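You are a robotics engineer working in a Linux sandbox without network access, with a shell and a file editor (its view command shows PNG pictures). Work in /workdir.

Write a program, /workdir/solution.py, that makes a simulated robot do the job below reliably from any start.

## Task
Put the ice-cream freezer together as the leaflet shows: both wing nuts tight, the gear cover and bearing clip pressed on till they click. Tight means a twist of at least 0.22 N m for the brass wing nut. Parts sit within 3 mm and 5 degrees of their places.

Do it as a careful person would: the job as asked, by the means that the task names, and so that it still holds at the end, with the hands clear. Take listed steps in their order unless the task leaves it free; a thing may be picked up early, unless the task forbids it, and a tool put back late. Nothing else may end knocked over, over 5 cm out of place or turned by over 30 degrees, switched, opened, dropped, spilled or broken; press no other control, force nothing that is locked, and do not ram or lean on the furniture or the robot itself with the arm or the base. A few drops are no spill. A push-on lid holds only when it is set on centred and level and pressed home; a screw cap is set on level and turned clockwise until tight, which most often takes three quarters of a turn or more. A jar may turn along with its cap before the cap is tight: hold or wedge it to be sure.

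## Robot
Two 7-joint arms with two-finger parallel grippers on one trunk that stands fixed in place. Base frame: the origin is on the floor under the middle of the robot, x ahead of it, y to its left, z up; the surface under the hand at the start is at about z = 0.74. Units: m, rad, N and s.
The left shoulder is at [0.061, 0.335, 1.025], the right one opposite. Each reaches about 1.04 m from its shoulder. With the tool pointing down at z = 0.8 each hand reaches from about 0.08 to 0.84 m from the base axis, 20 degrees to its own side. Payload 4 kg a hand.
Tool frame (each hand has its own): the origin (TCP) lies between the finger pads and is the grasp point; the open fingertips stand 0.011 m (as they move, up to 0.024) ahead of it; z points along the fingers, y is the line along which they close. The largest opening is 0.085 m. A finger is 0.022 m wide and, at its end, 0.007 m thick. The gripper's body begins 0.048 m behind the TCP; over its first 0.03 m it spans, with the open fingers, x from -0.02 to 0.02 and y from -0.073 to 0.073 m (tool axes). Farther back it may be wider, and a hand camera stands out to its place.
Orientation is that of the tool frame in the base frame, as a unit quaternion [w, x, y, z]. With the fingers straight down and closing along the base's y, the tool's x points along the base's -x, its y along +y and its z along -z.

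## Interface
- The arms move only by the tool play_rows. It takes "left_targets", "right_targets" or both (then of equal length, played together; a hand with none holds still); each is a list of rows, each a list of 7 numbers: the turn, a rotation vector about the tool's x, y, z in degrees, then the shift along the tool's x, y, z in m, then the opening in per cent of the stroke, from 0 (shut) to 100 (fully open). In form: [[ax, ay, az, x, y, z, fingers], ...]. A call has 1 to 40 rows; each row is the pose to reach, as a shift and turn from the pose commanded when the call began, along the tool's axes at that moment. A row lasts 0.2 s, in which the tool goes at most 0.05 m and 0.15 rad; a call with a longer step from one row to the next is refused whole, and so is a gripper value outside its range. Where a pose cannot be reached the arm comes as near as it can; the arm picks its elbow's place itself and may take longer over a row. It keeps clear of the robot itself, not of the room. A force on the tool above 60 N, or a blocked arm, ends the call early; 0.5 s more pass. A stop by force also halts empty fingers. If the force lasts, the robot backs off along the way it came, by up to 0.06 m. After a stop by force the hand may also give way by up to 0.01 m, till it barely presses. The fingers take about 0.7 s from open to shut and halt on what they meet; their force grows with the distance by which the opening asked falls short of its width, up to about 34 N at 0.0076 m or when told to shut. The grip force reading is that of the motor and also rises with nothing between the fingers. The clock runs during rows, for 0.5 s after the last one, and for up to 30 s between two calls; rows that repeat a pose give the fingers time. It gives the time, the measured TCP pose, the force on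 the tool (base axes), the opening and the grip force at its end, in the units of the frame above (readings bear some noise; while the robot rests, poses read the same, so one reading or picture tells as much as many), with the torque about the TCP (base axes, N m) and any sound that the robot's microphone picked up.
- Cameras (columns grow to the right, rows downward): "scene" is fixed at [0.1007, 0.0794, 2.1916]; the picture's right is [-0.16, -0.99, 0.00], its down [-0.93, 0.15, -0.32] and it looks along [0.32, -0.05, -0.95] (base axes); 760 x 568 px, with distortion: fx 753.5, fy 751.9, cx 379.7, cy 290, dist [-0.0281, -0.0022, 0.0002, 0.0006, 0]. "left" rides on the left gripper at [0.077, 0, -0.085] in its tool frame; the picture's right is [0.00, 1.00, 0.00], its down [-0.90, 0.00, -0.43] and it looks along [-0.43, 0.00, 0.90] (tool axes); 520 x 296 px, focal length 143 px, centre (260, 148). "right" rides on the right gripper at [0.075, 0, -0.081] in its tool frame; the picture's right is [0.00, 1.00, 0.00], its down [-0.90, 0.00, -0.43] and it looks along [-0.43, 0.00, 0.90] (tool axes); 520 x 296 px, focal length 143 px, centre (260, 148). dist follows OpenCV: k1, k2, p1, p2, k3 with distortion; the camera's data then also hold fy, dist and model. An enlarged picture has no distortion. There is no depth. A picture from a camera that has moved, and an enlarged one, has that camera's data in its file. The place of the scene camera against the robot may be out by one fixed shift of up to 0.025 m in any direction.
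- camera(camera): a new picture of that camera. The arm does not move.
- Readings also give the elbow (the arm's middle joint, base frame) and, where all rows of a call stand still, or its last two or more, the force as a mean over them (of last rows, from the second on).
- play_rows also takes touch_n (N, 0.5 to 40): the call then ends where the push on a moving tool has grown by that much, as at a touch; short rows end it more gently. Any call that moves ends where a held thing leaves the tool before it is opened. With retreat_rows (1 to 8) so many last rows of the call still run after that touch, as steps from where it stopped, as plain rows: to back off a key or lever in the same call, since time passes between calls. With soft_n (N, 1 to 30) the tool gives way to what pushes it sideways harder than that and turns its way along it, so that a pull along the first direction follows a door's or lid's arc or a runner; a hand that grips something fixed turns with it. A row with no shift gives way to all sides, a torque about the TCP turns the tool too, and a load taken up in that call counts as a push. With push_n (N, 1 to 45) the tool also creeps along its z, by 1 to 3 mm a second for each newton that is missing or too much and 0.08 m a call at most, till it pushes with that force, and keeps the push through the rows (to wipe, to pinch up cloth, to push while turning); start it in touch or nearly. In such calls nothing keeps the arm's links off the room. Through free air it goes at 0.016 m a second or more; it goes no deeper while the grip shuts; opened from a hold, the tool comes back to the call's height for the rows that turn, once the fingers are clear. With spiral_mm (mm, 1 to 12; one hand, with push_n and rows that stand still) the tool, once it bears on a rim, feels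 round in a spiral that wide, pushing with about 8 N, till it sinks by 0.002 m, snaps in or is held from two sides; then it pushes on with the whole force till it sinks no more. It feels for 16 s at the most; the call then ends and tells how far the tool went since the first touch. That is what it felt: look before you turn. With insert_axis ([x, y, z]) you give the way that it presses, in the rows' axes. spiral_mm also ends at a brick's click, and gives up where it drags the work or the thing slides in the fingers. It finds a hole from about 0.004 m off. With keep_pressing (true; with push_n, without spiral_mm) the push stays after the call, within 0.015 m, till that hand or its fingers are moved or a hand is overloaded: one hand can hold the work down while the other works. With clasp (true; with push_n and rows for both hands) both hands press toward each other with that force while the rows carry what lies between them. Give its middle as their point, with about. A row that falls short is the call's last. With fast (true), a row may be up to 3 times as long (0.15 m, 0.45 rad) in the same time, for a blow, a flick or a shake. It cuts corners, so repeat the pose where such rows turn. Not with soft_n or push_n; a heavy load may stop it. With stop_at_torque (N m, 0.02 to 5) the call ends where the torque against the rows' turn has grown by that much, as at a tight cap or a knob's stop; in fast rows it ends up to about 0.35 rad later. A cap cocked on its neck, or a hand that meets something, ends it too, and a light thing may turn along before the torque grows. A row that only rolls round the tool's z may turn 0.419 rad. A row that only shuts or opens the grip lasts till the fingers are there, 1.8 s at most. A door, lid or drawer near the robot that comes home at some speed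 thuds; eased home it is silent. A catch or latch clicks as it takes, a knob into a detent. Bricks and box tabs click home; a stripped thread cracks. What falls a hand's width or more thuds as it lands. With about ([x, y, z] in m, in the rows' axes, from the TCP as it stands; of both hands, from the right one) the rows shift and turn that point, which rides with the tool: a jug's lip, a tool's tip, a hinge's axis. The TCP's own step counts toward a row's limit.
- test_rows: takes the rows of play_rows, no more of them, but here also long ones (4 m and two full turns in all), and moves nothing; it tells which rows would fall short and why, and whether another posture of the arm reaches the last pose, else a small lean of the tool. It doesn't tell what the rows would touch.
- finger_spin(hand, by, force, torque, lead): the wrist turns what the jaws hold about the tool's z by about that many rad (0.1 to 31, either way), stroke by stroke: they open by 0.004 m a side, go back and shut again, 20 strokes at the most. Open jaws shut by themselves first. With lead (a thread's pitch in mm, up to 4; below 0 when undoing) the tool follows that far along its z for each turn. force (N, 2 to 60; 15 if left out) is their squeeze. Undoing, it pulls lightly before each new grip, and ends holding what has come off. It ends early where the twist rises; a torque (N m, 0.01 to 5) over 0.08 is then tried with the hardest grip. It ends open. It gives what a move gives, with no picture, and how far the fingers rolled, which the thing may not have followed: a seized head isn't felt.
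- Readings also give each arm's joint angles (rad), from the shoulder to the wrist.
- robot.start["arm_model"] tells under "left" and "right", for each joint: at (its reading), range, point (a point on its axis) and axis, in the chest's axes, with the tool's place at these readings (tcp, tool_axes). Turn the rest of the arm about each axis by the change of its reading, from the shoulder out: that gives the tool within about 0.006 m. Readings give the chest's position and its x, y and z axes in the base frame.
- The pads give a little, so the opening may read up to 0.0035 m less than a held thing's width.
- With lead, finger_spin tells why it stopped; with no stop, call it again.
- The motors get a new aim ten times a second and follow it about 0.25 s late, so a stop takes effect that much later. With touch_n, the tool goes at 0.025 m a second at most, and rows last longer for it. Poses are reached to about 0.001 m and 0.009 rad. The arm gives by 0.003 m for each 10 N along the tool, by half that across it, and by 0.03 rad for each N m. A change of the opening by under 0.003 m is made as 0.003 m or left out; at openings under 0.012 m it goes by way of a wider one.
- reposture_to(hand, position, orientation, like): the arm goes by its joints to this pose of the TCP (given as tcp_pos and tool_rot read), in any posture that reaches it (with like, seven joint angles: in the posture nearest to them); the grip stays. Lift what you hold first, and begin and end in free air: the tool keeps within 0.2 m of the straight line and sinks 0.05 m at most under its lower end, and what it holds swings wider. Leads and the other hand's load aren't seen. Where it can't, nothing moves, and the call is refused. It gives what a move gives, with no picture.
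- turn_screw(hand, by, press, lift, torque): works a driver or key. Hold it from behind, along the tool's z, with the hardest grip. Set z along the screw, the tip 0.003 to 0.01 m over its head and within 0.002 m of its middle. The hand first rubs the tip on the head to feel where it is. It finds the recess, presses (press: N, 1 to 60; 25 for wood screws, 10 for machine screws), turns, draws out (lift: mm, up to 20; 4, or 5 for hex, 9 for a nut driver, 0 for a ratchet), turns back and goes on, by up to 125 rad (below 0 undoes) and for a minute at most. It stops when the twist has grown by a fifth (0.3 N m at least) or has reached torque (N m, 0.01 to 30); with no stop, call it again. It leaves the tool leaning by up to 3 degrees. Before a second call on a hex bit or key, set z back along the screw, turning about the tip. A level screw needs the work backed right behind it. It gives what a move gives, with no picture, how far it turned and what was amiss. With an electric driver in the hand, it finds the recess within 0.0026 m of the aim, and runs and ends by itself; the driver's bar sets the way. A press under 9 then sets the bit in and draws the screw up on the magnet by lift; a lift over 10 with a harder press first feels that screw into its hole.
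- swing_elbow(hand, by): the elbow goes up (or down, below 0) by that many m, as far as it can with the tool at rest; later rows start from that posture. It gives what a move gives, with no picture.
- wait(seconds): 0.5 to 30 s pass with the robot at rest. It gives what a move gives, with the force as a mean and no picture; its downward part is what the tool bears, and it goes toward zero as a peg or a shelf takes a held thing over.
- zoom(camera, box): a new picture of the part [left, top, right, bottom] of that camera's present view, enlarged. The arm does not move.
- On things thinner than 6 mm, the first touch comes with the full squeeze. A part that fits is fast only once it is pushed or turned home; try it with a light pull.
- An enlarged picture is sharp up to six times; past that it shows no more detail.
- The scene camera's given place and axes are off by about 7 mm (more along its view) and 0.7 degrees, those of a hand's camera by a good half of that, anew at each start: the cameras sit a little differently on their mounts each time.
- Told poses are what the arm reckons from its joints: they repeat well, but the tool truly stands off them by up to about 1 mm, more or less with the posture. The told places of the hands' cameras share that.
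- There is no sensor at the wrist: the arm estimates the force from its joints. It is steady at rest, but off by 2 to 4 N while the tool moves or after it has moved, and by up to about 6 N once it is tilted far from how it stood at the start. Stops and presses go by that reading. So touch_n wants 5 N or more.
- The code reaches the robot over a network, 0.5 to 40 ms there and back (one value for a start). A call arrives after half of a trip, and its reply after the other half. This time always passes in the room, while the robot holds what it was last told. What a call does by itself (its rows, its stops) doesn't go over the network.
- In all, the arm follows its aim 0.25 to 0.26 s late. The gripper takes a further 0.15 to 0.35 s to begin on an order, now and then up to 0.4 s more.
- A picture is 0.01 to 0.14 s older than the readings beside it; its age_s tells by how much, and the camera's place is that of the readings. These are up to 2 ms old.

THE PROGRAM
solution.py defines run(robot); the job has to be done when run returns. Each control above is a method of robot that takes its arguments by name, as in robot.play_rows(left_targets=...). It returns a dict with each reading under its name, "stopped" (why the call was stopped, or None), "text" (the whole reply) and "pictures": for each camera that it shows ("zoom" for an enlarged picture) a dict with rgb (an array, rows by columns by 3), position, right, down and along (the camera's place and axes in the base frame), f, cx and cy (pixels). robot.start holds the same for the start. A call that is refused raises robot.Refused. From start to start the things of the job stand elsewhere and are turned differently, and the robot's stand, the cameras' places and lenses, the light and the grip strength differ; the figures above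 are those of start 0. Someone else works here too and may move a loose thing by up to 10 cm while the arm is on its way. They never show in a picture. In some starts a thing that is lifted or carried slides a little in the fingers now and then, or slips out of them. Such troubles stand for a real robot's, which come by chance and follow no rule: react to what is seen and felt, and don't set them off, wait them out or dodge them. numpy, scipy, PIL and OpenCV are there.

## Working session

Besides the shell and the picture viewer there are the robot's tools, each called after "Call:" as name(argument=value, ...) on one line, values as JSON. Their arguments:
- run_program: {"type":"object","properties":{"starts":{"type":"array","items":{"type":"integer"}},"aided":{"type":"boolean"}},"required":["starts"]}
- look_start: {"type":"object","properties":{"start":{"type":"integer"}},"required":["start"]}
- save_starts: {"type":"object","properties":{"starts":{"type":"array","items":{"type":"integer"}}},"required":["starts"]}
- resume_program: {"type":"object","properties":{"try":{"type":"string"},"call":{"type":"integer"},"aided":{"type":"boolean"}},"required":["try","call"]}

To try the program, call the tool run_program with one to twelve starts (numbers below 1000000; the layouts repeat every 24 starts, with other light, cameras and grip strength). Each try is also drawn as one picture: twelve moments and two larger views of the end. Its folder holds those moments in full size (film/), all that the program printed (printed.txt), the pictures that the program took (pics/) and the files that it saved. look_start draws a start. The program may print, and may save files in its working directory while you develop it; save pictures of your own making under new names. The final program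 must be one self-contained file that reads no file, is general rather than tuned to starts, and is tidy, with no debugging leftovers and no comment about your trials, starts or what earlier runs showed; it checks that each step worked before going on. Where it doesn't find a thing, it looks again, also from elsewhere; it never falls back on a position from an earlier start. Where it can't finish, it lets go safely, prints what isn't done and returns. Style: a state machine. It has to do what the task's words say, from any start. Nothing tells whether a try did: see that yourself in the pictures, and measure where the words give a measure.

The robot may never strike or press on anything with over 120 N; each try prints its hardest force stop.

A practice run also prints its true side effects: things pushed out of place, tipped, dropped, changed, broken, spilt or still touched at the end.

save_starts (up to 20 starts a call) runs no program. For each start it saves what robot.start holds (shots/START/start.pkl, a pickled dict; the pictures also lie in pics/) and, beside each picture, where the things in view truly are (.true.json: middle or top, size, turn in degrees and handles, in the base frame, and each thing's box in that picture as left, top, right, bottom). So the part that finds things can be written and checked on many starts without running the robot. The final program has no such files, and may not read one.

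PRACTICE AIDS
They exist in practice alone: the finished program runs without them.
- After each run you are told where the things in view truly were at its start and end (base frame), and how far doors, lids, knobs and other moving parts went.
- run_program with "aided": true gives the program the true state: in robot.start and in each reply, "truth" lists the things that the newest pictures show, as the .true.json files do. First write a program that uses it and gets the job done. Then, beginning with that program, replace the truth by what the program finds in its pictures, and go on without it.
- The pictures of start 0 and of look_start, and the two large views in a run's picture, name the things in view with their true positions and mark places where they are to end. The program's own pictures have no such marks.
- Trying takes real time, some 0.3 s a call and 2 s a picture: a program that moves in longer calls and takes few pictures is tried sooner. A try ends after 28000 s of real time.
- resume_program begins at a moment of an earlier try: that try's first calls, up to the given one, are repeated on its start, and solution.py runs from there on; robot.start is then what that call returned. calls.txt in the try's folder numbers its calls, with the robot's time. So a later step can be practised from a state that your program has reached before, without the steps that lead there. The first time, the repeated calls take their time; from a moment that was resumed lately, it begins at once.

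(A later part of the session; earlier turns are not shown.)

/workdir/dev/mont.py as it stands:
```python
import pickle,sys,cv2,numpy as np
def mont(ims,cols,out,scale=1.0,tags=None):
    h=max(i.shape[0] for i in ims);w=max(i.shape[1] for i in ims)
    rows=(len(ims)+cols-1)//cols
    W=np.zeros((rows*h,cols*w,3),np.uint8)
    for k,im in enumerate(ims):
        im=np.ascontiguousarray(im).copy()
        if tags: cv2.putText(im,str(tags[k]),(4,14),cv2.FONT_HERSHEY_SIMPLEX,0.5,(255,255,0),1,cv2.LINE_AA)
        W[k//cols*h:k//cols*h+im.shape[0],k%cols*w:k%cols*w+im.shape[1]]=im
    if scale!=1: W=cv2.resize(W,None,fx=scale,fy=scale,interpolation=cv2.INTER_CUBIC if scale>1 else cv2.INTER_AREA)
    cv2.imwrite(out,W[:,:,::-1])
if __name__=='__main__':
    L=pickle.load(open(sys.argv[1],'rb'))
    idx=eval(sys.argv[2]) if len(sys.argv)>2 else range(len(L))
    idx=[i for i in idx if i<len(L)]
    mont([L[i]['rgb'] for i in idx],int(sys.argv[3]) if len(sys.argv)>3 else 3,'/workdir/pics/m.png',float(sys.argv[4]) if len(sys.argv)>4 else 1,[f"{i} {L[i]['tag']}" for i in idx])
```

View /workdir/pics/m.png

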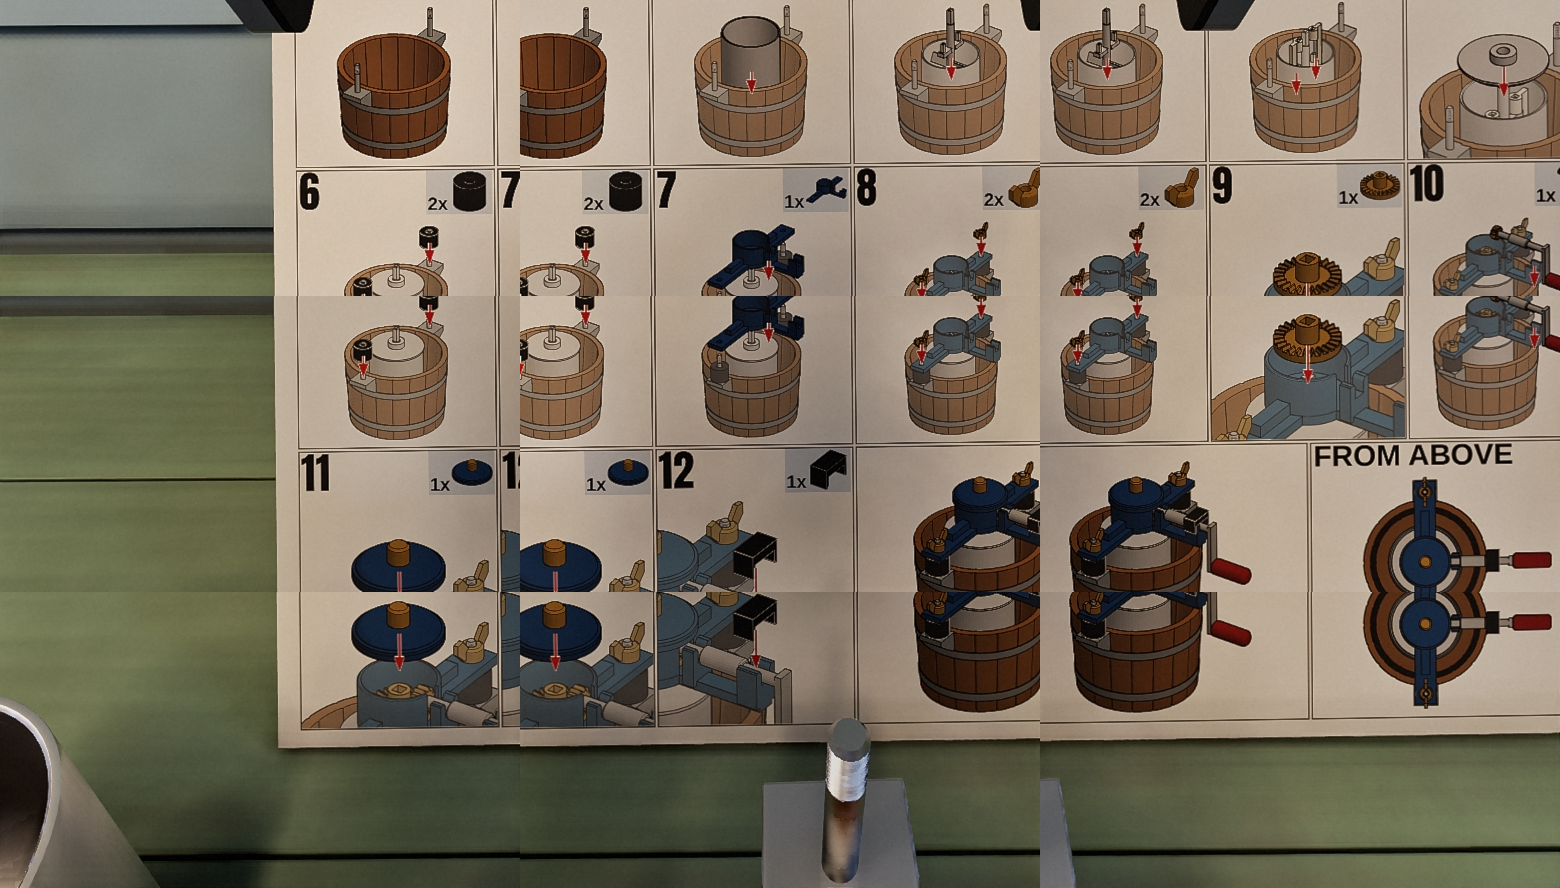

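View /workdir/pics/m1.png

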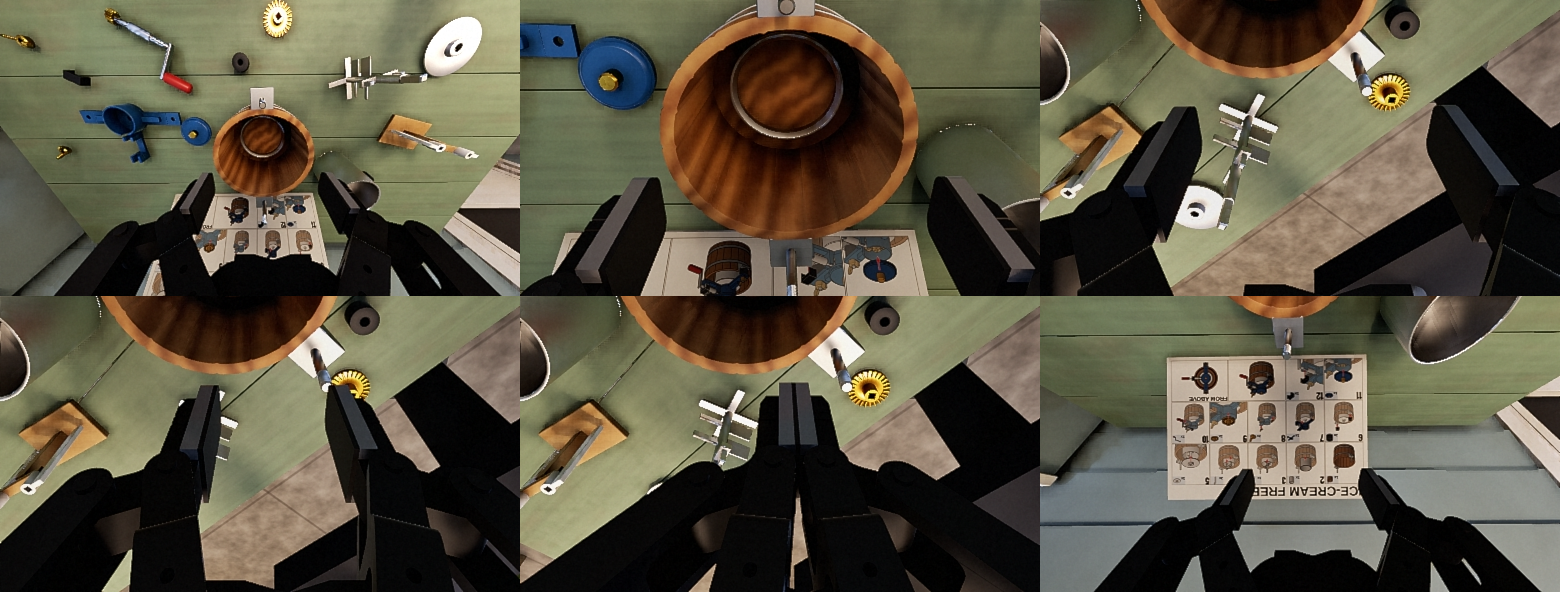

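```bash
cd /workdir; cat > dev/meas.py <<'EOF'
"""dev tool: parametric multi-view edge fitting (units mm for models)"""
import numpy as np, cv2, pickle
from scipy.spatial.transform import Rotation as Rot
from mont import mont
def q2R(q): return Rot.from_quat([q[1],q[2],q[3],q[0]]).as_matrix()
def RV(v): return Rot.from_rotvec(v).as_matrix()
def Rz(d): return RV([0,0,np.radians(d)])
class Prism:
    """convex polygon (2D) extruded along local z from z0 to z1; R,t place it"""
    def __init__(s,poly,z0,z1,R=np.eye(3),t=(0,0,0),show=True,n=8):
        s.poly=np.array(poly,float); s.z=(z0,z1); s.R=np.array(R); s.t=np.array(t,float); s.show=show; s.n=n
    def edges(s,eye):
        a=np.c_[s.poly,np.full(len(s.poly),s.z[0])]; b=np.c_[s.poly,np.full(len(s.poly),s.z[1])]
        A=np.r_[a,b,a]; B=np.r_[np.roll(a,-1,0),np.roll(b,-1,0),b]
        u=(np.arange(s.n)+1)/(s.n+1)
        P=(A[:,None]+(B-A)[:,None]*u[None,:,None]).reshape(-1,3); T=np.repeat(B-A,s.n,0)
        return P@s.R.T+s.t, T@s.R.T/np.linalg.norm(T,axis=1)[:,None]
    def blocks(s,P,eye,m=0.15):
        p=(P-s.t)@s.R; d=(eye-s.t)@s.R-p
        e=np.roll(s.poly,-1,0)-s.poly; n=np.c_[e[:,1],-e[:,0]]; n/=np.linalg.norm(n,axis=1)[:,None]
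        off=(n*s.poly).sum(1)
        if (n@s.poly.mean(0)-off)[0]>0: n,off=-n,-off
        N=np.r_[np.c_[n,np.zeros(len(n))],[[0,0,1],[0,0,-1]]]; O=np.r_[off,max(s.z),-min(s.z)]-m
        a=O-p@N.T; b=d@N.T; b[np.abs(b)<1e-9]=1e-9; t=a/b
        return np.maximum(np.where(b<0,t,-np.inf).max(1),0)<np.minimum(np.where(b>0,t,np.inf).min(1),1)
def Box(x0,x1,y0,y1,z0,z1,**k): return Prism([(x0,y0),(x1,y0),(x1,y1),(x0,y1)],z0,z1,**k)
class Cyl:
    def __init__(s,r,z0,z1,ri=0,R=np.eye(3),t=(0,0,0),show=True,n=40,r0=None,sil=True):
        s.r=r; s.r0=r if r0 is None else r0; s.ri=ri; s.z=(z0,z1); s.R=np.array(R); s.t=np.array(t,float); s.show=show; s.n=n; s.sil=sil
    def edges(s,eye):
        a=np.arange(s.n)*2*np.pi/s.n; c=np.c_[np.cos(a),np.sin(a),0*a]; tg=np.c_[-np.sin(a),np.cos(a),0*a]
        P=[];T=[]
        for r,z in [(s.r0,s.z[0]),(s.r,s.z[1])]+([(s.ri,s.z[0]),(s.ri,s.z[1])] if s.ri else []):
            P.append(c*r+[0,0,z]); T.append(tg)
        e=(eye-s.t)@s.R; u=(np.arange(10)+1)/11
        if s.sil:
          re=s.r0+(s.r-s.r0)*(e[2]-s.z[0])/(s.z[1]-s.z[0])
          for sg in(1,-1):
            b=np.arctan2(e[1],e[0])+sg*np.arccos(np.clip(re/np.hypot(e[0],e[1]),-1,1))
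            A=np.array([s.r0*np.cos(b),s.r0*np.sin(b),s.z[0]]); B=np.array([s.r*np.cos(b),s.r*np.sin(b),s.z[1]])
            P.append(A+(B-A)*u[:,None]); T.append(np.tile((B-A)/np.linalg.norm(B-A),(10,1)))
        return np.concatenate(P)@s.R.T+s.t,np.concatenate(T)@s.R.T
    def blocks(s,P,eye,m=0.15):
        p=(P-s.t)@s.R; d=(eye-s.t)@s.R-p; dz=np.where(np.abs(d[:,2])<1e-9,1e-9,d[:,2])
        ta=(min(s.z)+m-p[:,2])/dz; tb=(max(s.z)-m-p[:,2])/dz
        t0=np.clip(np.minimum(ta,tb),0,1); t1=np.clip(np.maximum(ta,tb),0,1)
        tc=np.clip(-(p[:,:2]*d[:,:2]).sum(1)/((d[:,:2]**2).sum(1)+1e-12),t0,t1)
        rad=lambda t: np.linalg.norm(p[:,:2]+d[:,:2]*t[:,None],axis=1)
        return (t1>t0)&(rad(tc)<min(s.r,s.r0)-m)&(np.maximum(rad(t0),rad(t1))>s.ri+m*(s.ri>0))
class Curve:
    show=True
    def __init__(s,P,T): s.P=P; s.T=T
    def edges(s,eye): return s.P,s.T
    def blocks(s,P,eye): return np.zeros(len(P),bool)
def Circ(r,z,x=0,y=0,n=30):
    a=np.arange(n)*2*np.pi/n; return Curve(np.c_[x+r*np.cos(a),y+r*np.sin(a),z+0*a],np.c_[-np.sin(a),np.cos(a),0*a])
def Poly(V,closed=True,n=8):
    V=np.array(V,float); A=V if closed else V[:-1]; B=np.roll(V,-1,0)[:len(A)]; u=(np.arange(n)+1)/(n+1)
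    T=np.repeat(B-A,n,0); return Curve((A[:,None]+(B-A)[:,None]*u[None,:,None]).reshape(-1,3),T/np.linalg.norm(T,axis=1)[:,None])
def Sq(h,z,x=0,y=0,hy=None):
    hy=h if hy is None else hy
    return Poly([(x-h,y-hy,z),(x+h,y-hy,z),(x+h,y+hy,z),(x-h,y+hy,z)])
class V:
    def __init__(s,p):
        s.p=p; s.rgb=p['rgb']; s.hand=p.get('hand'); s.f=p['f']; s.c=np.array([p['cx'],p['cy']])-0.5
        U,_,W=np.linalg.svd(np.c_[p['right'],p['down'],p['along']]); s.R0=U@W; s.t0=np.array(p['position'])*1000
        s.img=cv2.GaussianBlur(np.sqrt(s.rgb.astype(np.float32)+4)*16,(0,0),0.7)
    def cam(s,cal):
        return s.R0@RV(np.radians(cal[3:6])), s.t0+s.R0@cal[:3]
    def proj(s,P,R,t):
        q=(P-t)@R; return q[:,:2]/q[:,2:]*s.f+s.c
def peaks(v,uv,nr,L):
    ss=np.arange(-L,L+0.01,0.5,dtype=np.float32); tg=np.c_[-nr[:,1],nr[:,0]]
    pr=0
    for k in(-1.5,0,1.5):
        m=((uv+k*tg)[:,None]+nr[:,None]*ss[None,:,None]).astype(np.float32)
        pr=pr+cv2.remap(v.img,m[...,0],m[...,1],cv2.INTER_CUBIC,borderMode=cv2.BORDER_REPLICATE)/3
    g=np.linalg.norm(pr[:,2:]-pr[:,:-2],axis=2); ss=ss[1:-1]
    a,b,c=g[:,:-2],g[:,1:-1],g[:,2:]; pk=(b>a)&(b>=c)&(b>3)
    pos=ss[1:-1]+0.25*(a-c)/np.minimum(a-2*b+c,-1e-6)
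    return np.where(pk,pos,99),np.where(pk,b/(b+15),0)
def pose_of(d,pre=''):
    return Rz(d.get(pre+'yaw',0))@RV(np.radians([d.get(pre+'rx',0),0,0]))@RV(np.radians([0,d.get(pre+'ry',0),0])),np.array([d[pre+'x'],d[pre+'y'],d[pre+'z']])
def geom(items,d,calf,vis=None):
    """items: (view, model fn, pose fn). returns per item uv, normals, visible"""
    out=[]
    for k,(v,mf,pf) in enumerate(items):
        R,t=v.cam(calf(d,v)); Rp,tp=pf(d,v); Rc=Rp.T@R; eye=(t-tp)@Rp; S=mf(d,v)
        E=[s.edges(eye) for s in S if s.show]; P=np.concatenate([e[0] for e in E]); T=np.concatenate([e[1] for e in E])
        uv=v.proj(P,Rc,eye)
        if vis is not None: out.append(uv[vis[k]]); continue
        tg=v.proj(P+0.1*T,Rc,eye)-uv; tg/=np.linalg.norm(tg,axis=1)[:,None]+1e-12
        ok=(uv[:,0]>3)&(uv[:,1]>3)&(uv[:,0]<v.rgb.shape[1]-4)&(uv[:,1]<v.rgb.shape[0]-4)
        for s in S: ok&=~s.blocks(P,eye)
        out.append((uv[ok],np.c_[-tg[:,1],tg[:,0]][ok],ok))
    return out
def fit(items,d,free,calf,sig=(6,4,3,2,1.5,1,0.7,0.7),prior=None,quiet=False):
    d=dict(d); d0=dict(d); prior=prior or {}
    for sg in sig:
        G=geom(items,d,calf); vis=[g[2] for g in G]; uv=np.concatenate([g[0] for g in G]); nr=np.concatenate([g[1] for g in G])
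        pk=[peaks(it[0],g[0],g[1],max(3,3*sg)) for it,g in zip(items,G) if len(g[0])]
        pos=np.concatenate([p[0] for p in pk]); wt=np.concatenate([p[1] for p in pk])
        J=[]
        for k in free:
            e=dict(d); e[k]+=0.01; J.append(((np.concatenate(geom(items,e,calf,vis))-uv)*nr).sum(1)/0.01)
        J=np.array(J).T; dx=np.zeros(len(free)); pw=np.array([1/prior.get(k,3.0)**2 for k in free])*sg**2; off=np.array([d[k]-d0[k] for k in free])
        for it in range(8):
            w=wt**2*np.exp(-0.5*((pos-(J@dx)[:,None])/sg)**2); W=w.sum(1); tgt=(w*pos).sum(1)/(W+1e-12); W=W/(W+0.1)
            H=(J*W[:,None]).T@J+np.diag(pw); dx=np.linalg.solve(H,J.T@(W*tgt)-pw*off)
        for k,e in zip(free,dx): d[k]+=e
    res=tgt-J@dx; rms=np.sqrt((W*res**2).sum()/W.sum()); sd=np.sqrt(np.diag(np.linalg.inv(H)))*rms
    if not quiet: print(f'inl {W.mean():.2f} rms {rms:.2f} |',' '.join(f'{k}={d[k]:.2f}'+(f'(±{s:.1f})' if s>0.15 else '') for k,s in zip(free,sd)))
    return d
def draw(items,d,calf,cols=3,sc=1.3,out='/workdir/pics/m.png'):
    ims={}
    for it,g in zip(items,geom(items,d,calf)):
        if id(it[0]) not in ims: ims[id(it[0])]=cv2.resize((255*(it[0].rgb/255.)**0.7).astype(np.uint8),None,fx=sc,fy=sc,interpolation=cv2.INTER_CUBIC)
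        im=ims[id(it[0])]
        for p,n in zip((g[0]+0.5)*sc-0.5,g[1]):
            t=np.array([-n[1],n[0]])*1.2
            cv2.line(im,tuple(np.round((p-t)*16).astype(int)),tuple(np.round((p+t)*16).astype(int)),(255,0,255),1,cv2.LINE_AA,4)
    if out: mont(list(ims.values()),cols,out)
    return list(ims.values())
def ortho(v,cal,R,t,ext,res=0.2,grid=5,axes=(0,1),level=0):
    """rectify onto the plane through the part frame"""
    xs=np.arange(ext[0],ext[1],res); ys=np.arange(ext[3],ext[2],-res); P=np.full((len(ys),len(xs),3),float(level))
    P[...,axes[0]]=xs[None]; P[...,axes[1]]=ys[:,None]
    uv=v.proj(P.reshape(-1,3)@R.T+t,*v.cam(cal)).reshape(len(ys),len(xs),2).astype(np.float32)
    im=cv2.remap((255*(v.rgb/255.)**0.7).astype(np.uint8),uv[...,0],uv[...,1],cv2.INTER_CUBIC); o=im.copy()
    for g in range(-300,300,grid):
        c=(255,255,0) if g%(2*grid)==0 else (0,255,255)
        u=int(round((g-ext[0])/res)); w=int(round((ext[3]-g)/res))
        cv2.line(o,(u,0),(u,9999),c,1); cv2.line(o,(0,w),(9999,w),c,1)
    im=cv2.addWeighted(im,0.75,o,0.25,0)
    for g in range(-300,300,2*grid):
        u=int(round((g-ext[0])/res)); w=int(round((ext[3]-g)/res))
        cv2.putText(im,str(g),(u-8,len(ys)-3),0,0.35,(255,255,255),1); cv2.putText(im,str(g),(0,w+4),0,0.35,(255,255,255),1)
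    return im
CK=['tx','ty','tz','ax','ay','az']
def calf(d,v): return np.array([d.get(v.hand[0]+k,0.) for k in CK])
def load(r): return [V(p) for p in pickle.load(open(f'/workdir/runs/{r}/shots.pkl','rb'))]
EOF
cd dev; cat > t1.py <<'EOF'
from meas import *
for s in (0,1,10):
    L=load(f'005_start{s}')
    for h in('left','right'):
        M=[(q2R(v.p['q']).T@(v.t0-np.array(v.p['tcp'])*1000),Rot.from_matrix(q2R(v.p['q']).T@v.R0).as_rotvec(degrees=True)) for v in L if v.hand==h]
        print(s,h,np.mean([m[0] for m in M],0).round(2),np.std([m[0] for m in M],0).round(2),np.mean([m[1] for m in M],0).round(2),np.std([m[1] for m in M],0).round(2))
def tub(d,v):
    S=[Cyl(d['ro'],10,d['h'],ri=d['ri'],r0=d['ro']-6,show=False),Circ(d['ro'],d['h'],n=90),Circ(d['ri'],d['h'],n=90),Circ(d['so'],d['sh'],n=50),Circ(d['si'],d['sh'],n=50)]
    for sg in(1,-1):
        S+=[Poly([(sg*90,d['ew'],d['eh']),(sg*d['el'],d['ew'],d['eh']),(sg*d['el'],-d['ew'],d['eh']),(sg*90,-d['ew'],d['eh'])],False,12),Cyl(d['sr'],d['eh'],d['st'],t=(sg*d['sx'],0,0),n=12)]
    return S
L=load('005_start0'); A=load('004_start0')
vs=[v for v in L if v.p['tag'].startswith('calz')]+A[13:17]
d=dict(x=670,y=30,z=740,yaw=1,ro=88,ri=78,h=125,so=52,si=47.5,sh=20,ew=17,el=116,eh=122,sr=4,st=175,sx=100)
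d.update({h+k:0. for h in 'lr' for k in CK})
items=[(v,tub,lambda d,v:pose_of(d)) for v in vs]
draw(items,d,calf,4,0.95)
EOF
python3 t1.py
```

```text
0 left [ 76.79   0.26 -84.54] [0.53 0.67 0.2 ] [-19.95 -20.01  88.44] [0.05 0.07 0.03]
0 right [ 75.57  -0.42 -81.89] [0.96 1.26 0.12] [-19.98 -20.03  88.43] [0.04 0.02 0.04]
1 left [ 76.93   0.13 -84.52] [0.56 0.47 0.18] [-19.97 -20.    88.26] [0.02 0.02 0.06]
1 right [ 77.12  -0.16 -84.95] [0.84 0.7  0.1 ] [-19.98 -19.99  88.33] [0.03 0.03 0.03]
10 left [ 77.19   0.12 -84.46] [0.59 0.49 0.18] [-20.   -19.98  88.4 ] [0.03 0.06 0.05]
10 right [ 76.69  -0.37 -85.08] [0.7  1.03 0.13] [-19.99 -19.96  88.39] [0.04 0.05 0.06]
```

View /workdir/pics/m.png

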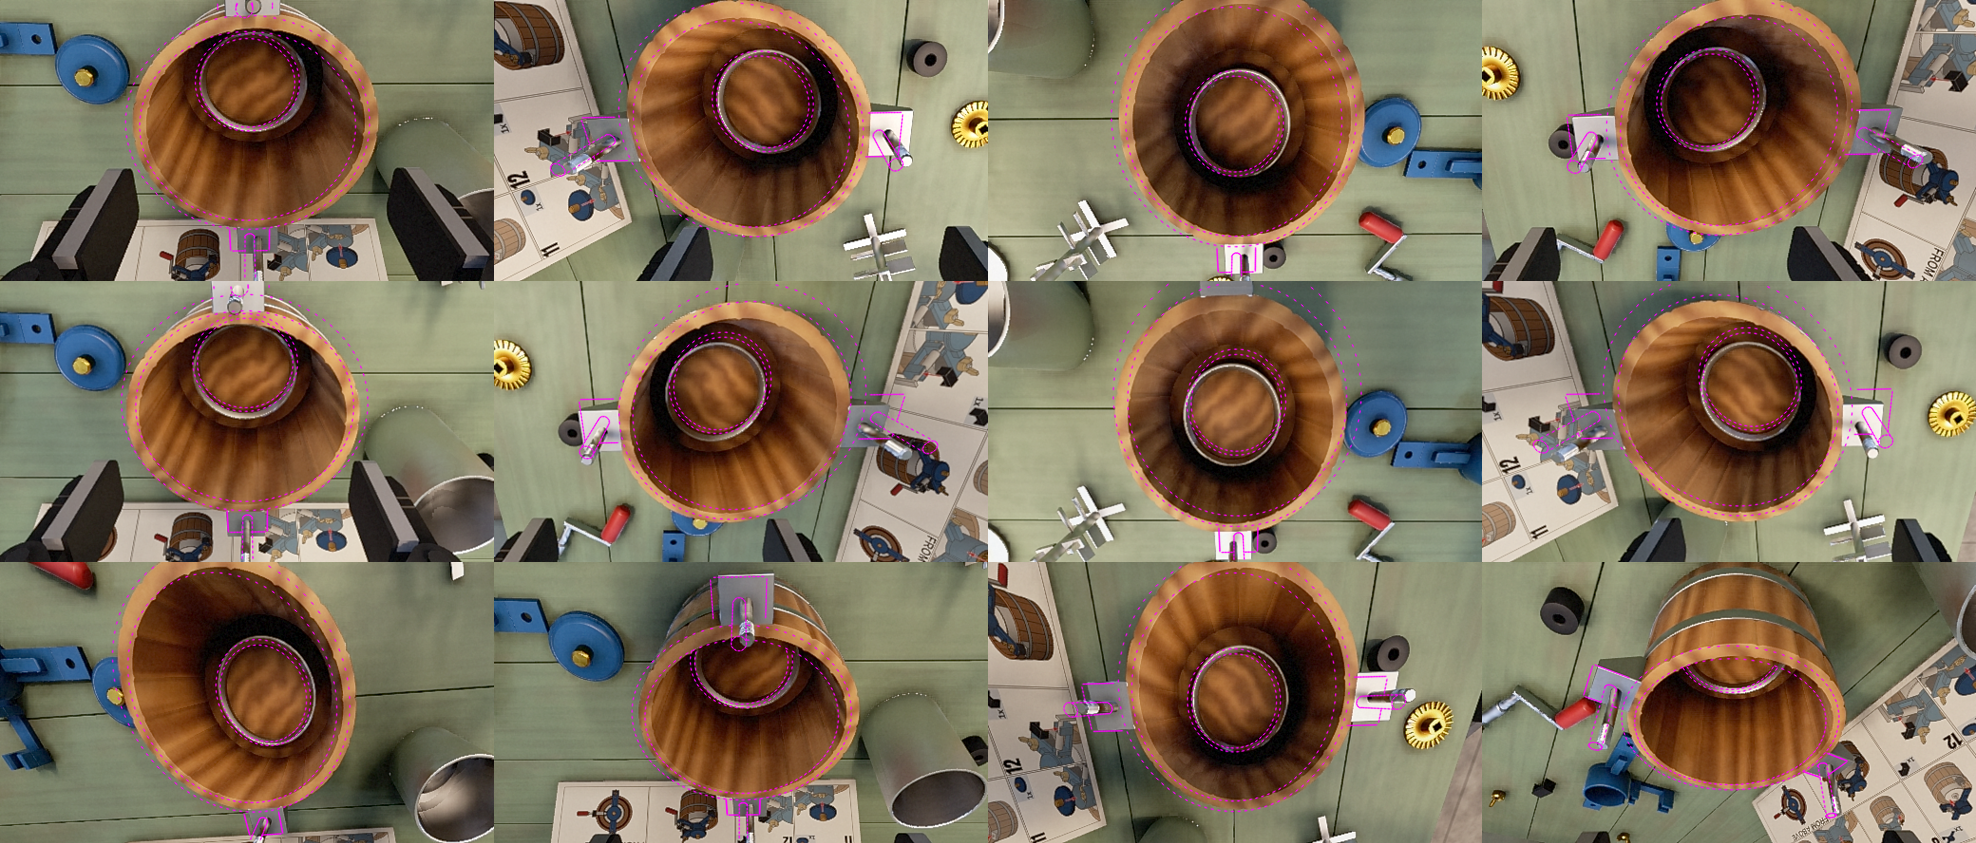

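```bash
cd /workdir/dev; cat > t2.py <<'EOF'
from meas import *
np.set_printoptions(suppress=True,precision=2,linewidth=200)
for run in ('005_start0','005_start1','005_start10','004_start0'):
    L=load(run)
    for h in('left','right'):
        vs=[v for v in L if v.hand==h]
        A=np.concatenate([np.c_[q2R(v.p['q']),np.eye(3)] for v in vs]); b=np.concatenate([v.t0-np.array(v.p['tcp'])*1000 for v in vs])
        x=np.linalg.lstsq(np.r_[A,0.001*np.c_[np.zeros((3,3)),np.eye(3)]],np.r_[b,0,0,0],rcond=None)[0]
        print(run,h,x,(A@x-b).std())
        if run=='004_start0':
            for v in vs[:18:2]: print('   ',v.p['tcp'],q2R(v.p['q']).T@(v.t0-np.array(v.p['tcp'])*1000),Rot.from_matrix(q2R(v.p['q']).T@v.R0).as_rotvec(degrees=True))
EOF
python3 t2.py
```

```text
005_start0 left [ 76.67   0.14 -84.63  -0.27  -0.83  -0.11] 0.12137147113063342
005_start0 right [ 75.39  -0.03 -67.96  -0.43   1.58  13.92] 0.11799065663764928
005_start1 left [ 76.99  -0.07 -81.04  -0.64  -0.35   3.48] 0.1530576910434696
005_start1 right [ 76.85  -0.01 -85.74   0.29   1.09  -0.8 ] 0.10047841990294144
005_start10 left [ 77.03   0.   -56.67   0.18  -0.77  27.79] 0.1267969566175313
005_start10 right [ 76.65   0.02 -38.66  -0.96   0.87  46.42] 0.1699506260446838
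004_start0 left [ 76.77   0.04 -84.57  -0.47  -0.78  -0.08] 0.14866402352943597
    [0.5675, 0.3974, 0.8362] [ 77.2  -0.5 -84.4] [-19.98 -19.93  88.47]
    [0.4913, 0.3649, 0.8561] [ 77.66   0.69 -85.19] [-19.89 -20.04  88.52]
    [0.4023, 0.1701, 0.964] [ 77.26  -0.67 -84.89] [-19.99 -19.9   88.44]
    [0.5049, 0.3413, 0.9771] [ 76.22  -0.88 -84.19] [-19.92 -19.97  88.41]
    [0.5712, 0.4003, 0.9184] [ 76.99  -0.59 -84.88] [-19.88 -19.9   88.46]
    [0.6159, 0.3621, 0.9438] [ 77.19  -0.48 -84.95] [-19.97 -19.82  88.48]
    [0.7083, 0.2286, 0.9718] [ 77.13  -0.76 -84.67] [-19.85 -19.92  88.5 ]
    [0.5814, 0.03, 1.0453] [ 77.33  -0.7  -84.51] [-20.02 -19.98  88.38]
    [0.6073, 0.1392, 1.0258] [ 76.49  -1.01 -84.42] [-19.93 -19.95  88.37]
004_start0 right [ 75.31   0.01 -81.4   -0.44   1.55   0.42] 0.1555873039593361
    [0.7366, -0.2798, 0.8772] [ 75.76   1.64 -81.75] [-19.95 -19.9   88.46]
    [0.6616, -0.2515, 0.9161] [ 76.82  -0.45 -81.9 ] [-20.01 -19.99  88.38]
    [0.4773, -0.1564, 0.8596] [ 76.3    0.37 -82.43] [-19.82 -19.98  88.32]
    [0.5206, 0.0582, 0.8191] [ 75.77   1.54 -81.74] [-19.98 -19.91  88.33]
    [0.5919, 0.0111, 0.8652] [ 75.86   1.4  -81.93] [-19.96 -19.99  88.45]
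    [0.7364, -0.134, 0.8311] [ 75.75   1.54 -82.05] [-19.98 -19.88  88.51]
    [0.6157, -0.3574, 0.8072] [ 75.55   1.46 -82.1 ] [-19.96 -19.9   88.46]
    [0.5388, -0.3572, 0.8214] [ 74.7    1.91 -81.74] [-19.96 -19.96  88.45]
    [0.4579, -0.4227, 0.9642] [ 75.79   1.38 -82.15] [-19.95 -20.05  88.36]
```

```bash
cd /workdir/dev; python3 - <<'EOF'
import re
s=open('meas.py').read()
s=s.replace("""    def cam(s,cal):
        return s.R0@RV(np.radians(cal[3:6])), s.t0+s.R0@cal[:3]
""","""    def cam(s,cal):
        s.f=s.p['f']*(1+cal[6]/100)
        return s.Rt@RV(np.radians(cal[3:6]))@M0, s.tt+s.Rt@(cal[:3]+[77,0,-85])
""")
s=s.replace("CK=['tx','ty','tz','ax','ay','az']","CK=['tx','ty','tz','ax','ay','az','f']\na_=np.radians(25.45); M0=np.array([[0,1,0],[-np.cos(a_),0,-np.sin(a_)],[-np.sin(a_),0,np.cos(a_)]]).T")
s=s.replace("""return [V(p) for p in pickle.load(open(f'/workdir/runs/{r}/shots.pkl','rb'))]""","""
    L=[V(p) for p in pickle.load(open(f'/workdir/runs/{r}/shots.pkl','rb'))]
    for h in('left','right'):
        vs=[v for v in L if v.hand==h]
        if not vs: continue
        M=Rot.from_matrix([q2R(v.p['q']).T@v.R0 for v in vs]).mean().as_matrix()
        for v in vs: v.Rt=v.R0@M.T; v.tt=np.array(v.p['tcp'])*1000
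    return L""")
open('meas.py','w').write(s)
EOF
cat > t1.py <<'EOF'
from meas import *
def tub(d,v):
    S=[Cyl(d['ro'],10,d['h'],ri=d['ri'],r0=d['ro']-6,show=False),Circ(d['ro'],d['h'],n=90),Circ(d['ri'],d['h'],n=90),Circ(d['so'],d['sh'],n=50),Circ(d['si'],d['sh'],n=50)]
    for sg in(1,-1):
        S+=[Poly([(sg*90,d['ew'],d['eh']),(sg*d['el'],d['ew'],d['eh']),(sg*d['el'],-d['ew'],d['eh']),(sg*90,-d['ew'],d['eh'])],False,12),Cyl(d['sr'],d['eh'],d['st'],t=(sg*d['sx'],0,0),n=12)]
    return S
L=load('005_start0'); A=load('004_start0')
vs=[v for v in L if v.p['tag'].startswith('calz')]+A[13:17]
d=dict(x=670,y=30,z=740,yaw=1,ro=88,ri=78,h=125,so=52,si=47.5,sh=20,ew=17,el=116,eh=122,sr=4,st=175,sx=100)
d.update({h+k:0. for h in 'lr' for k in CK})
d['rtx']=8
items=[(v,tub,lambda d,v:pose_of(d)) for v in vs]
cal=[h+k for h in 'lr' for k in CK[:6]]
pr={k:(0.7 if k[1]=='a' else 6) for k in cal}
d=fit(items,d,['x','y','yaw']+cal,calf,sig=(12,10,8,6,5,4),prior=pr)
d=fit(items,d,['x','y','yaw','ri','h','so','si','sh','ew','el','eh','sr','sx']+cal,calf,prior=pr)
d=fit(items,d,['x','y','yaw','ro','ri','h','so','si','sh','ew','el','eh','sr','sx']+cal,calf,prior=pr,sig=(2,1,.7,.7))
d2=fit(items,d,['x','y','yaw','ro','ri','h','so','si','sh','ew','el','eh','sr','sx','lf','rf']+cal,calf,prior=pr,sig=(2,1,.7,.7))
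draw(items,d,calf,4,0.95)
EOF
python3 t1.py
```

```text
inl 0.87 rms 1.22 | x=670.06 y=30.30 yaw=1.49 ltx=-2.18 lty=-4.75 ltz=2.07 lax=0.15 lay=0.15 laz=0.27 rtx=9.31(±0.2) rty=4.78(±0.2) rtz=-6.12 rax=0.46 ray=0.14 raz=-0.14
inl 0.79 rms 0.38 | x=669.84 y=30.38 yaw=1.39 ri=78.25 h=124.77 so=53.06 si=53.06 sh=22.26 ew=16.76 el=115.88 eh=124.82 sr=3.56 sx=99.16 ltx=-2.50 lty=-4.61 ltz=1.46 lax=0.15 lay=0.20 laz=0.34 rtx=7.63 rty=4.72 rtz=-7.19 rax=0.45 ray=0.53 raz=-0.17
inl 0.79 rms 0.37 | x=669.76 y=30.42 yaw=1.41 ro=87.69 ri=78.04 h=124.73 so=52.98 si=52.98 sh=22.15 ew=16.73 el=115.64 eh=124.69 sr=3.59 sx=99.04 ltx=-2.86 lty=-4.58 ltz=1.99 lax=0.15 lay=0.25 laz=0.34 rtx=7.25 rty=4.65 rtz=-6.60 rax=0.44 ray=0.56 raz=-0.19
inl 0.79 rms 0.37 | x=669.79 y=30.40 yaw=1.39 ro=87.68 ri=78.03 h=124.51 so=53.11 si=53.11 sh=21.56 ew=16.73 el=115.66 eh=124.45 sr=3.60 sx=99.10 lf=-0.37 rf=-0.77 ltx=-3.25 lty=-4.53 ltz=2.90 lax=0.16 lay=0.27 laz=0.35 rtx=6.55 rty=4.63 rtz=-4.72(±0.2) rax=0.43 ray=0.56 raz=-0.18
```

View /workdir/pics/m.png

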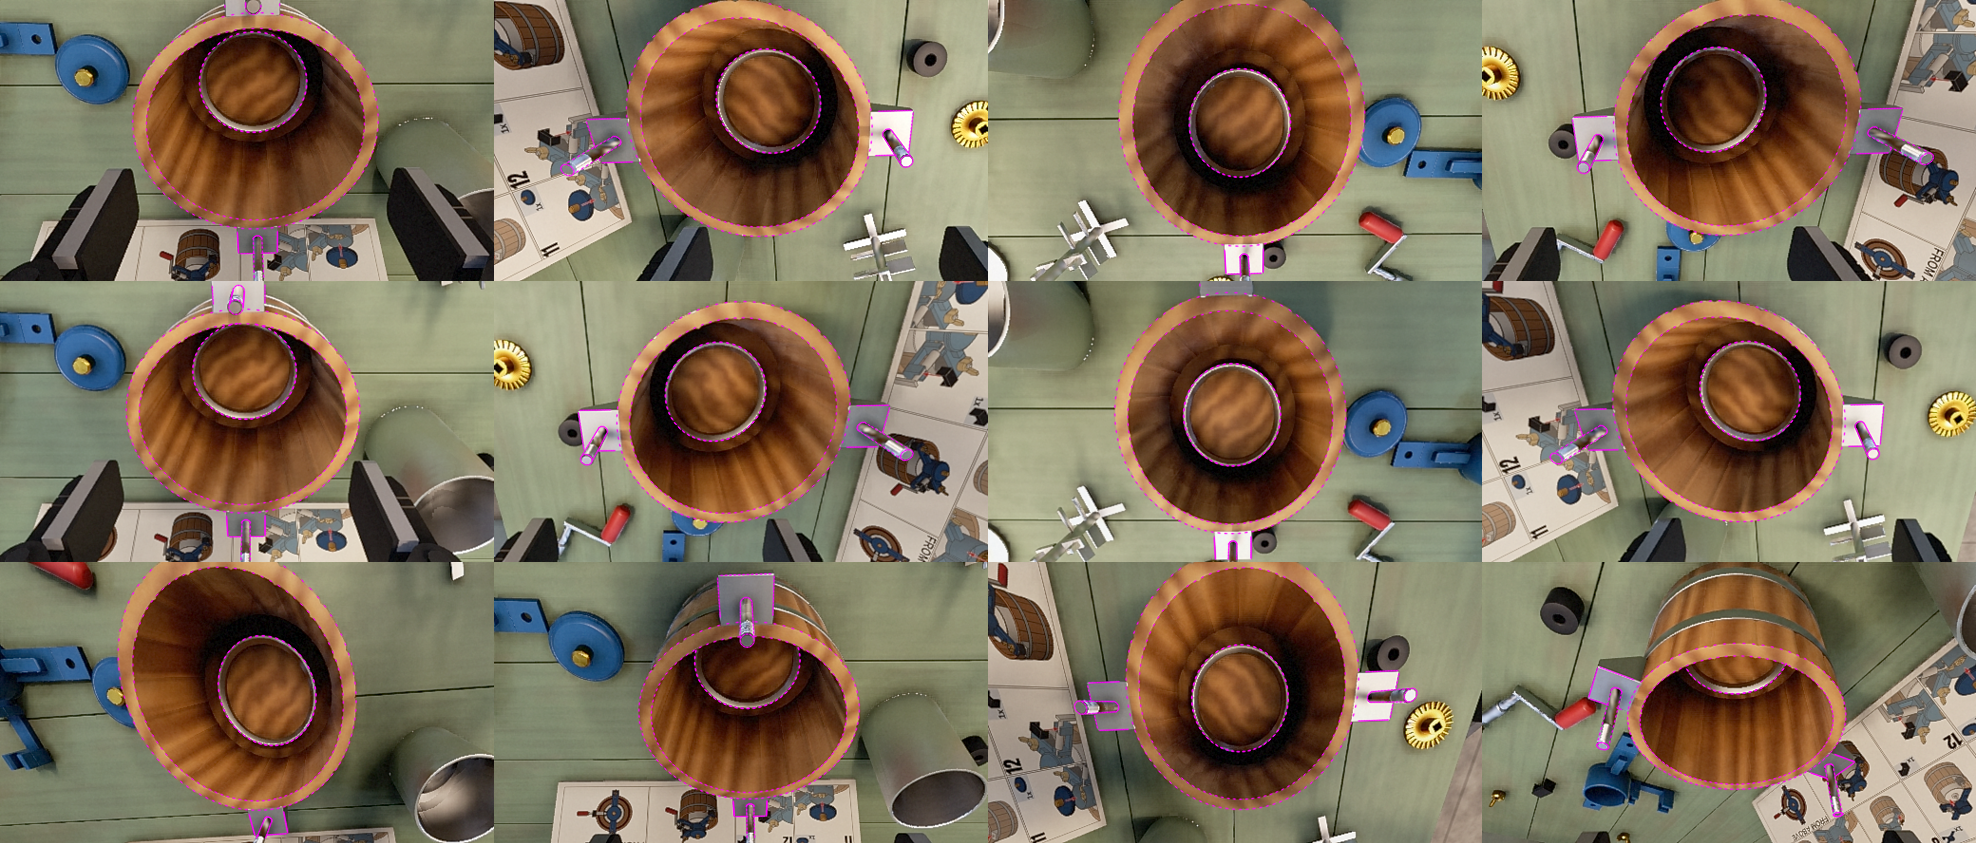

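```bash
cd /workdir/dev; cat > t3.py <<'EOF'
from meas import *
L=load('005_start0')
d=dict(ltx=-2.5,lty=-4.6,ltz=1.6,lax=.15,lay=.2,laz=.34,rtx=7.6,rty=4.7,rtz=-7.1,rax=.45,ray=.53,raz=-.17)
ims=[]
for i in (8,9,10,29):
    v=L[i]
    ims.append(ortho(v,calf(d,v),v.Rt,v.tt,(0,70,-50,35),res=0.17,axes=(1,2),level=11))
mont(ims,4,'/workdir/pics/m.png')
EOF
python3 t3.py
```

```text
(no output)
```

View /workdir/pics/m.png

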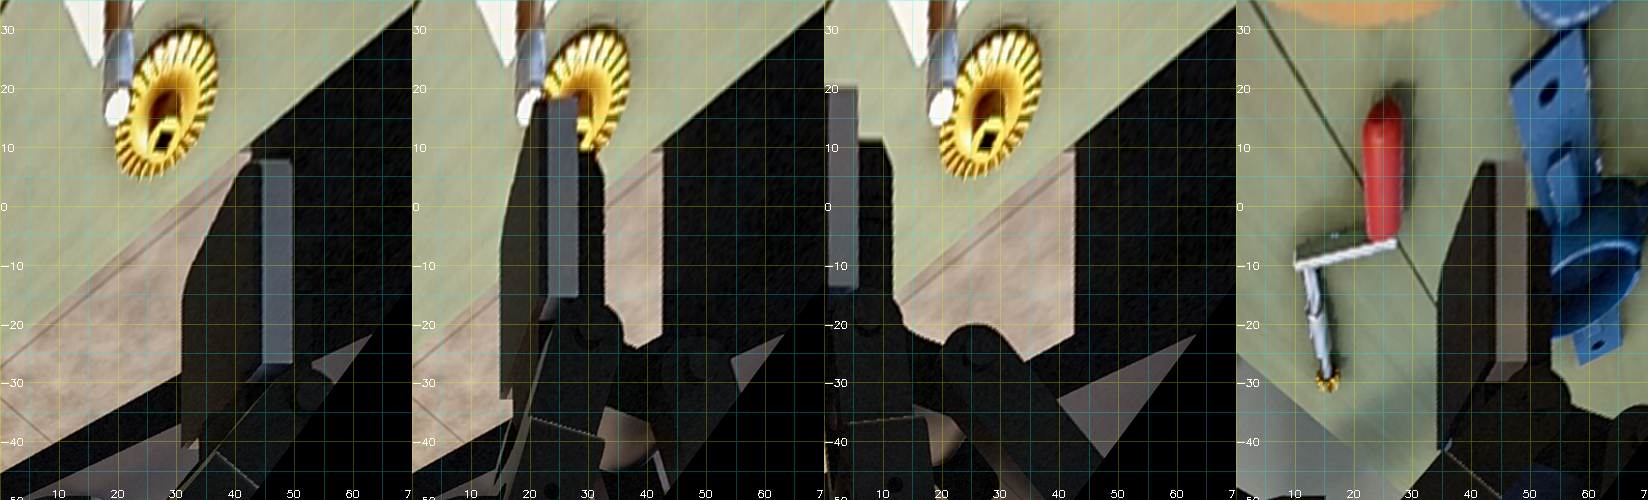

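```bash
cd /workdir/dev; cat > t4.py <<'EOF'
from meas import *
def tub(d,v):
    S=[Cyl(d['ro'],10,d['h'],ri=d['ri'],r0=d['ro']-6,show=False),Circ(d['ro'],d['h'],n=90),Circ(d['ri'],d['h'],n=90),Circ(d['so'],d['sh'],n=50)]
    for sg in(1,-1):
        S+=[Poly([(sg*90,d['ew'],d['eh']),(sg*d['el'],d['ew'],d['eh']),(sg*d['el'],-d['ew'],d['eh']),(sg*90,-d['ew'],d['eh'])],False,12),Cyl(d['sr'],d['eh'],d['st'],t=(sg*d['sx'],0,0),n=12)]
    return S
def fing(d,v):
    w=v.p['width']*500; S=[]
    z=np.sqrt(57.15**2-(w+d['fe'])**2)-np.sqrt(57.15**2-(42.5+d['fe'])**2)
    for sg in(1,-1):
        a,b,c=sg*(w+d['fa']),sg*(w+d['fb']),sg*(w+d['fc'])
        S+=[Poly([(d['fx'],a,z+d['fz0']),(d['fx'],a,z+d['fz1'])],False,20),Poly([(d['fx'],b,z+d['fz0']),(d['fx'],b,z+d['fz1'])],False,20),
            Poly([(d['fx'],a,z+d['fz1']),(d['fx'],b,z+d['fz1'])],False,5),Poly([(d['fx'],a,z+d['fz0']),(d['fx'],b,z+d['fz0'])],False,5)]
        if w>10: S+=[Poly([(-d['ff'],c,z-24),(-d['ff'],c,z+6)],False,20),Poly([(-7,c,z+d['ft']),(7,c,z+d['ft'])],False,14)]
    return S
import meas
def calf(d,v): return np.array([d.get(v.run+v.hand[0]+k,0.) for k in CK])
d=dict(ro=87.8,ri=78.1,h=125,so=53,sh=22,ew=16.8,el=115.8,eh=125,sr=3.7,st=175,sx=99.1,fa=2,fb=7.2,fc=0,fx=11,ff=11,fz0=-26.7,fz1=8,ft=11,fe=-6)
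items=[];cal=[];pos=[];FI={}
for run,(x,y,yaw) in (('0',(670,30,1.4)),('1',(600,30,-90)),('10',(576,70,-91))):
    L=load('005_start'+run)
    for v in L: v.run=run
    for h in 'lr':
        pre=run+h; d.update({pre+'x':x,pre+'y':y,pre+'z':740,pre+'yaw':yaw}); d.update({pre+k:0. for k in CK})
        it=[(v,tub,lambda d,v:pose_of(d,v.run+v.hand[0])) for v in L if v.hand and v.hand[0]==h and v.p['tag'].startswith('calz')]
        c=[pre+k for k in CK[:6]]; pr={k:(0.7 if k[-2]=='a' else 6) for k in c}
        best=None
        d=fit(it,d,[pre+'x',pre+'y',pre+'yaw']+c,calf,sig=(25,20,16,12,10,8,6,5,4,2,1,.7),prior=pr)
        FI[pre]=[(v,fing,lambda d,v:(v.Rt,v.tt)) for v in L if v.hand and v.hand[0]==h and v.p['tag'].startswith('fing')]
        items+=it+FI[pre]; cal+=c; pos+=[pre+'x',pre+'y',pre+'yaw',pre+'z']
pr={k:(0.7 if k[-2]=='a' else 6) for k in cal}; pr.update({k:0.05 for k in pos if k[-1]=='z'})
G=['fa','fb','fc','fx','ff','fz0','fz1','ft','fe']
d=fit(sum(FI.values(),[]),d,['fz0','fz1','ft','fe'],calf,sig=(3,2,1.5))
d=fit(items,d,G+['ri','h','so','sh','ew','el','eh','sr','sx']+cal+pos,calf,sig=(3,2,1.5,1,.7,.7),prior=pr)
pickle.dump(d,open('cal3.pkl','wb'))
for pre in FI:
    print(pre,calf(d,FI[pre][0][0]).round(2))
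    c=[pre+k for k in CK[:6]]
    fit(FI[pre],d,c,calf,sig=(1,.7,.7),prior={k:100 for k in c})
draw(FI['0l']+FI['0r']+FI['10r'],d,calf,3,1.2)
EOF
python3 t4.py
```

```text
inl 0.79 rms 0.32 | 0lx=669.76 0ly=31.04(±0.3) 0lyaw=1.94(±0.3) 0ltx=-3.11 0lty=-5.18(±0.4) 0ltz=1.39 0lax=0.21 0lay=0.30 0laz=-0.27(±0.3)
inl 0.78 rms 0.36 | 0rx=670.01 0ry=30.46(±0.3) 0ryaw=1.75(±0.3) 0rtx=7.29 0rty=4.46(±0.5) 0rtz=-7.29 0rax=0.47 0ray=0.58 0raz=-0.40(±0.3)
inl 0.78 rms 0.36 | 1lx=600.06 1ly=29.74 1lyaw=-89.32(±0.3) 1ltx=-3.08 1lty=0.80(±0.4) 1ltz=7.33 1lax=0.00 1lay=0.01 1laz=-1.01(±0.3)
inl 0.77 rms 0.37 | 1rx=599.88 1ry=30.20 1ryaw=-89.98(±0.4) 1rtx=2.96 1rty=0.87(±0.5) 1rtz=-1.58 1rax=-0.13 1ray=-0.38 1raz=0.36(±0.4)
inl 0.77 rms 0.38 | 10lx=575.76 10ly=69.66 10lyaw=-91.08(±0.4) 10ltx=-2.69 10lty=3.02(±0.5) 10ltz=0.24 10lax=0.28 10lay=0.07 10laz=0.09(±0.4)
inl 0.80 rms 0.31 | 10rx=575.44 10ry=69.58 10ryaw=-91.31(±0.3) 10rtx=3.21 10rty=1.25(±0.4) 10rtz=-7.04 10rax=-0.01 10ray=-0.04 10raz=0.33(±0.3)
inl 0.72 rms 1.08 | fz0=-26.91 fz1=7.14 ft=10.19 fe=-6.08
inl 0.79 rms 0.38 | fa=0.74 fb=5.79 fc=0.04 fx=12.59 ff=10.46 fz0=-29.19 fz1=4.09 ft=9.17 fe=-6.28 ri=78.13 h=126.11 so=53.00 sh=24.28 ew=16.68 el=115.54 eh=126.45 sr=3.81 sx=99.16 0ltx=-2.62 0lty=-4.27 0ltz=0.59 0lax=0.19 0lay=0.19 0laz=0.49 0rtx=7.45 0rty=5.10 0rtz=-8.24 0rax=0.46 0ray=0.53 0raz=0.06 1ltx=-2.69 1lty=1.53 1ltz=6.29 1lax=-0.01 1lay=-0.10 1laz=-0.43 1rtx=3.42 1rty=0.94 1rtz=-2.58 1rax=-0.08 1ray=-0.49 1raz=0.27 10ltx=-2.38 10lty=2.47 10ltz=-0.87 10lax=0.23 10lay=-0.00 10laz=-0.15 10rtx=3.84 10rty=0.92 10rtz=-7.92 10rax=-0.00 10ray=-0.19 10raz=0.06 0lx=669.72 0ly=30.37 0lyaw=1.17 0lz=739.92 0rx=669.98 0ry=30.05 0ryaw=1.29 0rz=739.98 1lx=600.05 1ly=29.74 1lyaw=-89.92 1lz=740.03 1rx=599.88 1ry=30.20 1ryaw=-89.87 1rz=740.04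 10lx=575.75 10ly=69.64 10lyaw=-90.86 10lz=740.02 10rx=575.44 10ry=69.58 10ryaw=-91.04 10rz=740.00
0l [-2.62 -4.27  0.59  0.19  0.19  0.49  0.  ]
inl 0.80 rms 0.53 | 0ltx=-2.42 0lty=-3.85 0ltz=0.82 0lax=0.37 0lay=0.03 0laz=0.61
0r [ 7.45  5.1  -8.24  0.46  0.53  0.06  0.  ]
inl 0.80 rms 0.49 | 0rtx=7.76 0rty=4.92 0rtz=-7.89 0rax=0.38 0ray=0.29 0raz=0.02
1l [-2.69  1.53  6.29 -0.01 -0.1  -0.43  0.  ]
inl 0.82 rms 0.47 | 1ltx=-2.56 1lty=1.24 1ltz=6.35 1lax=-0.15 1lay=-0.18 1laz=-0.50
1r [ 3.42  0.94 -2.58 -0.08 -0.49  0.27  0.  ]
inl 0.82 rms 0.45 | 1rtx=4.01 1rty=0.56 1rtz=-2.15 1rax=-0.24 1ray=-0.91 1raz=0.17
10l [-2.38  2.47 -0.87  0.23 -0.   -0.15  0.  ]
inl 0.83 rms 0.44 | 10ltx=-2.30 10lty=2.30 10ltz=-0.87 10lax=0.15 10lay=-0.05 10laz=-0.19
10r [ 3.84  0.92 -7.92 -0.   -0.19  0.06  0.  ]
inl 0.80 rms 0.47 | 10rtx=4.23 10rty=1.14 10rtz=-7.62 10rax=0.09 10ray=-0.46 10raz=0.11
```

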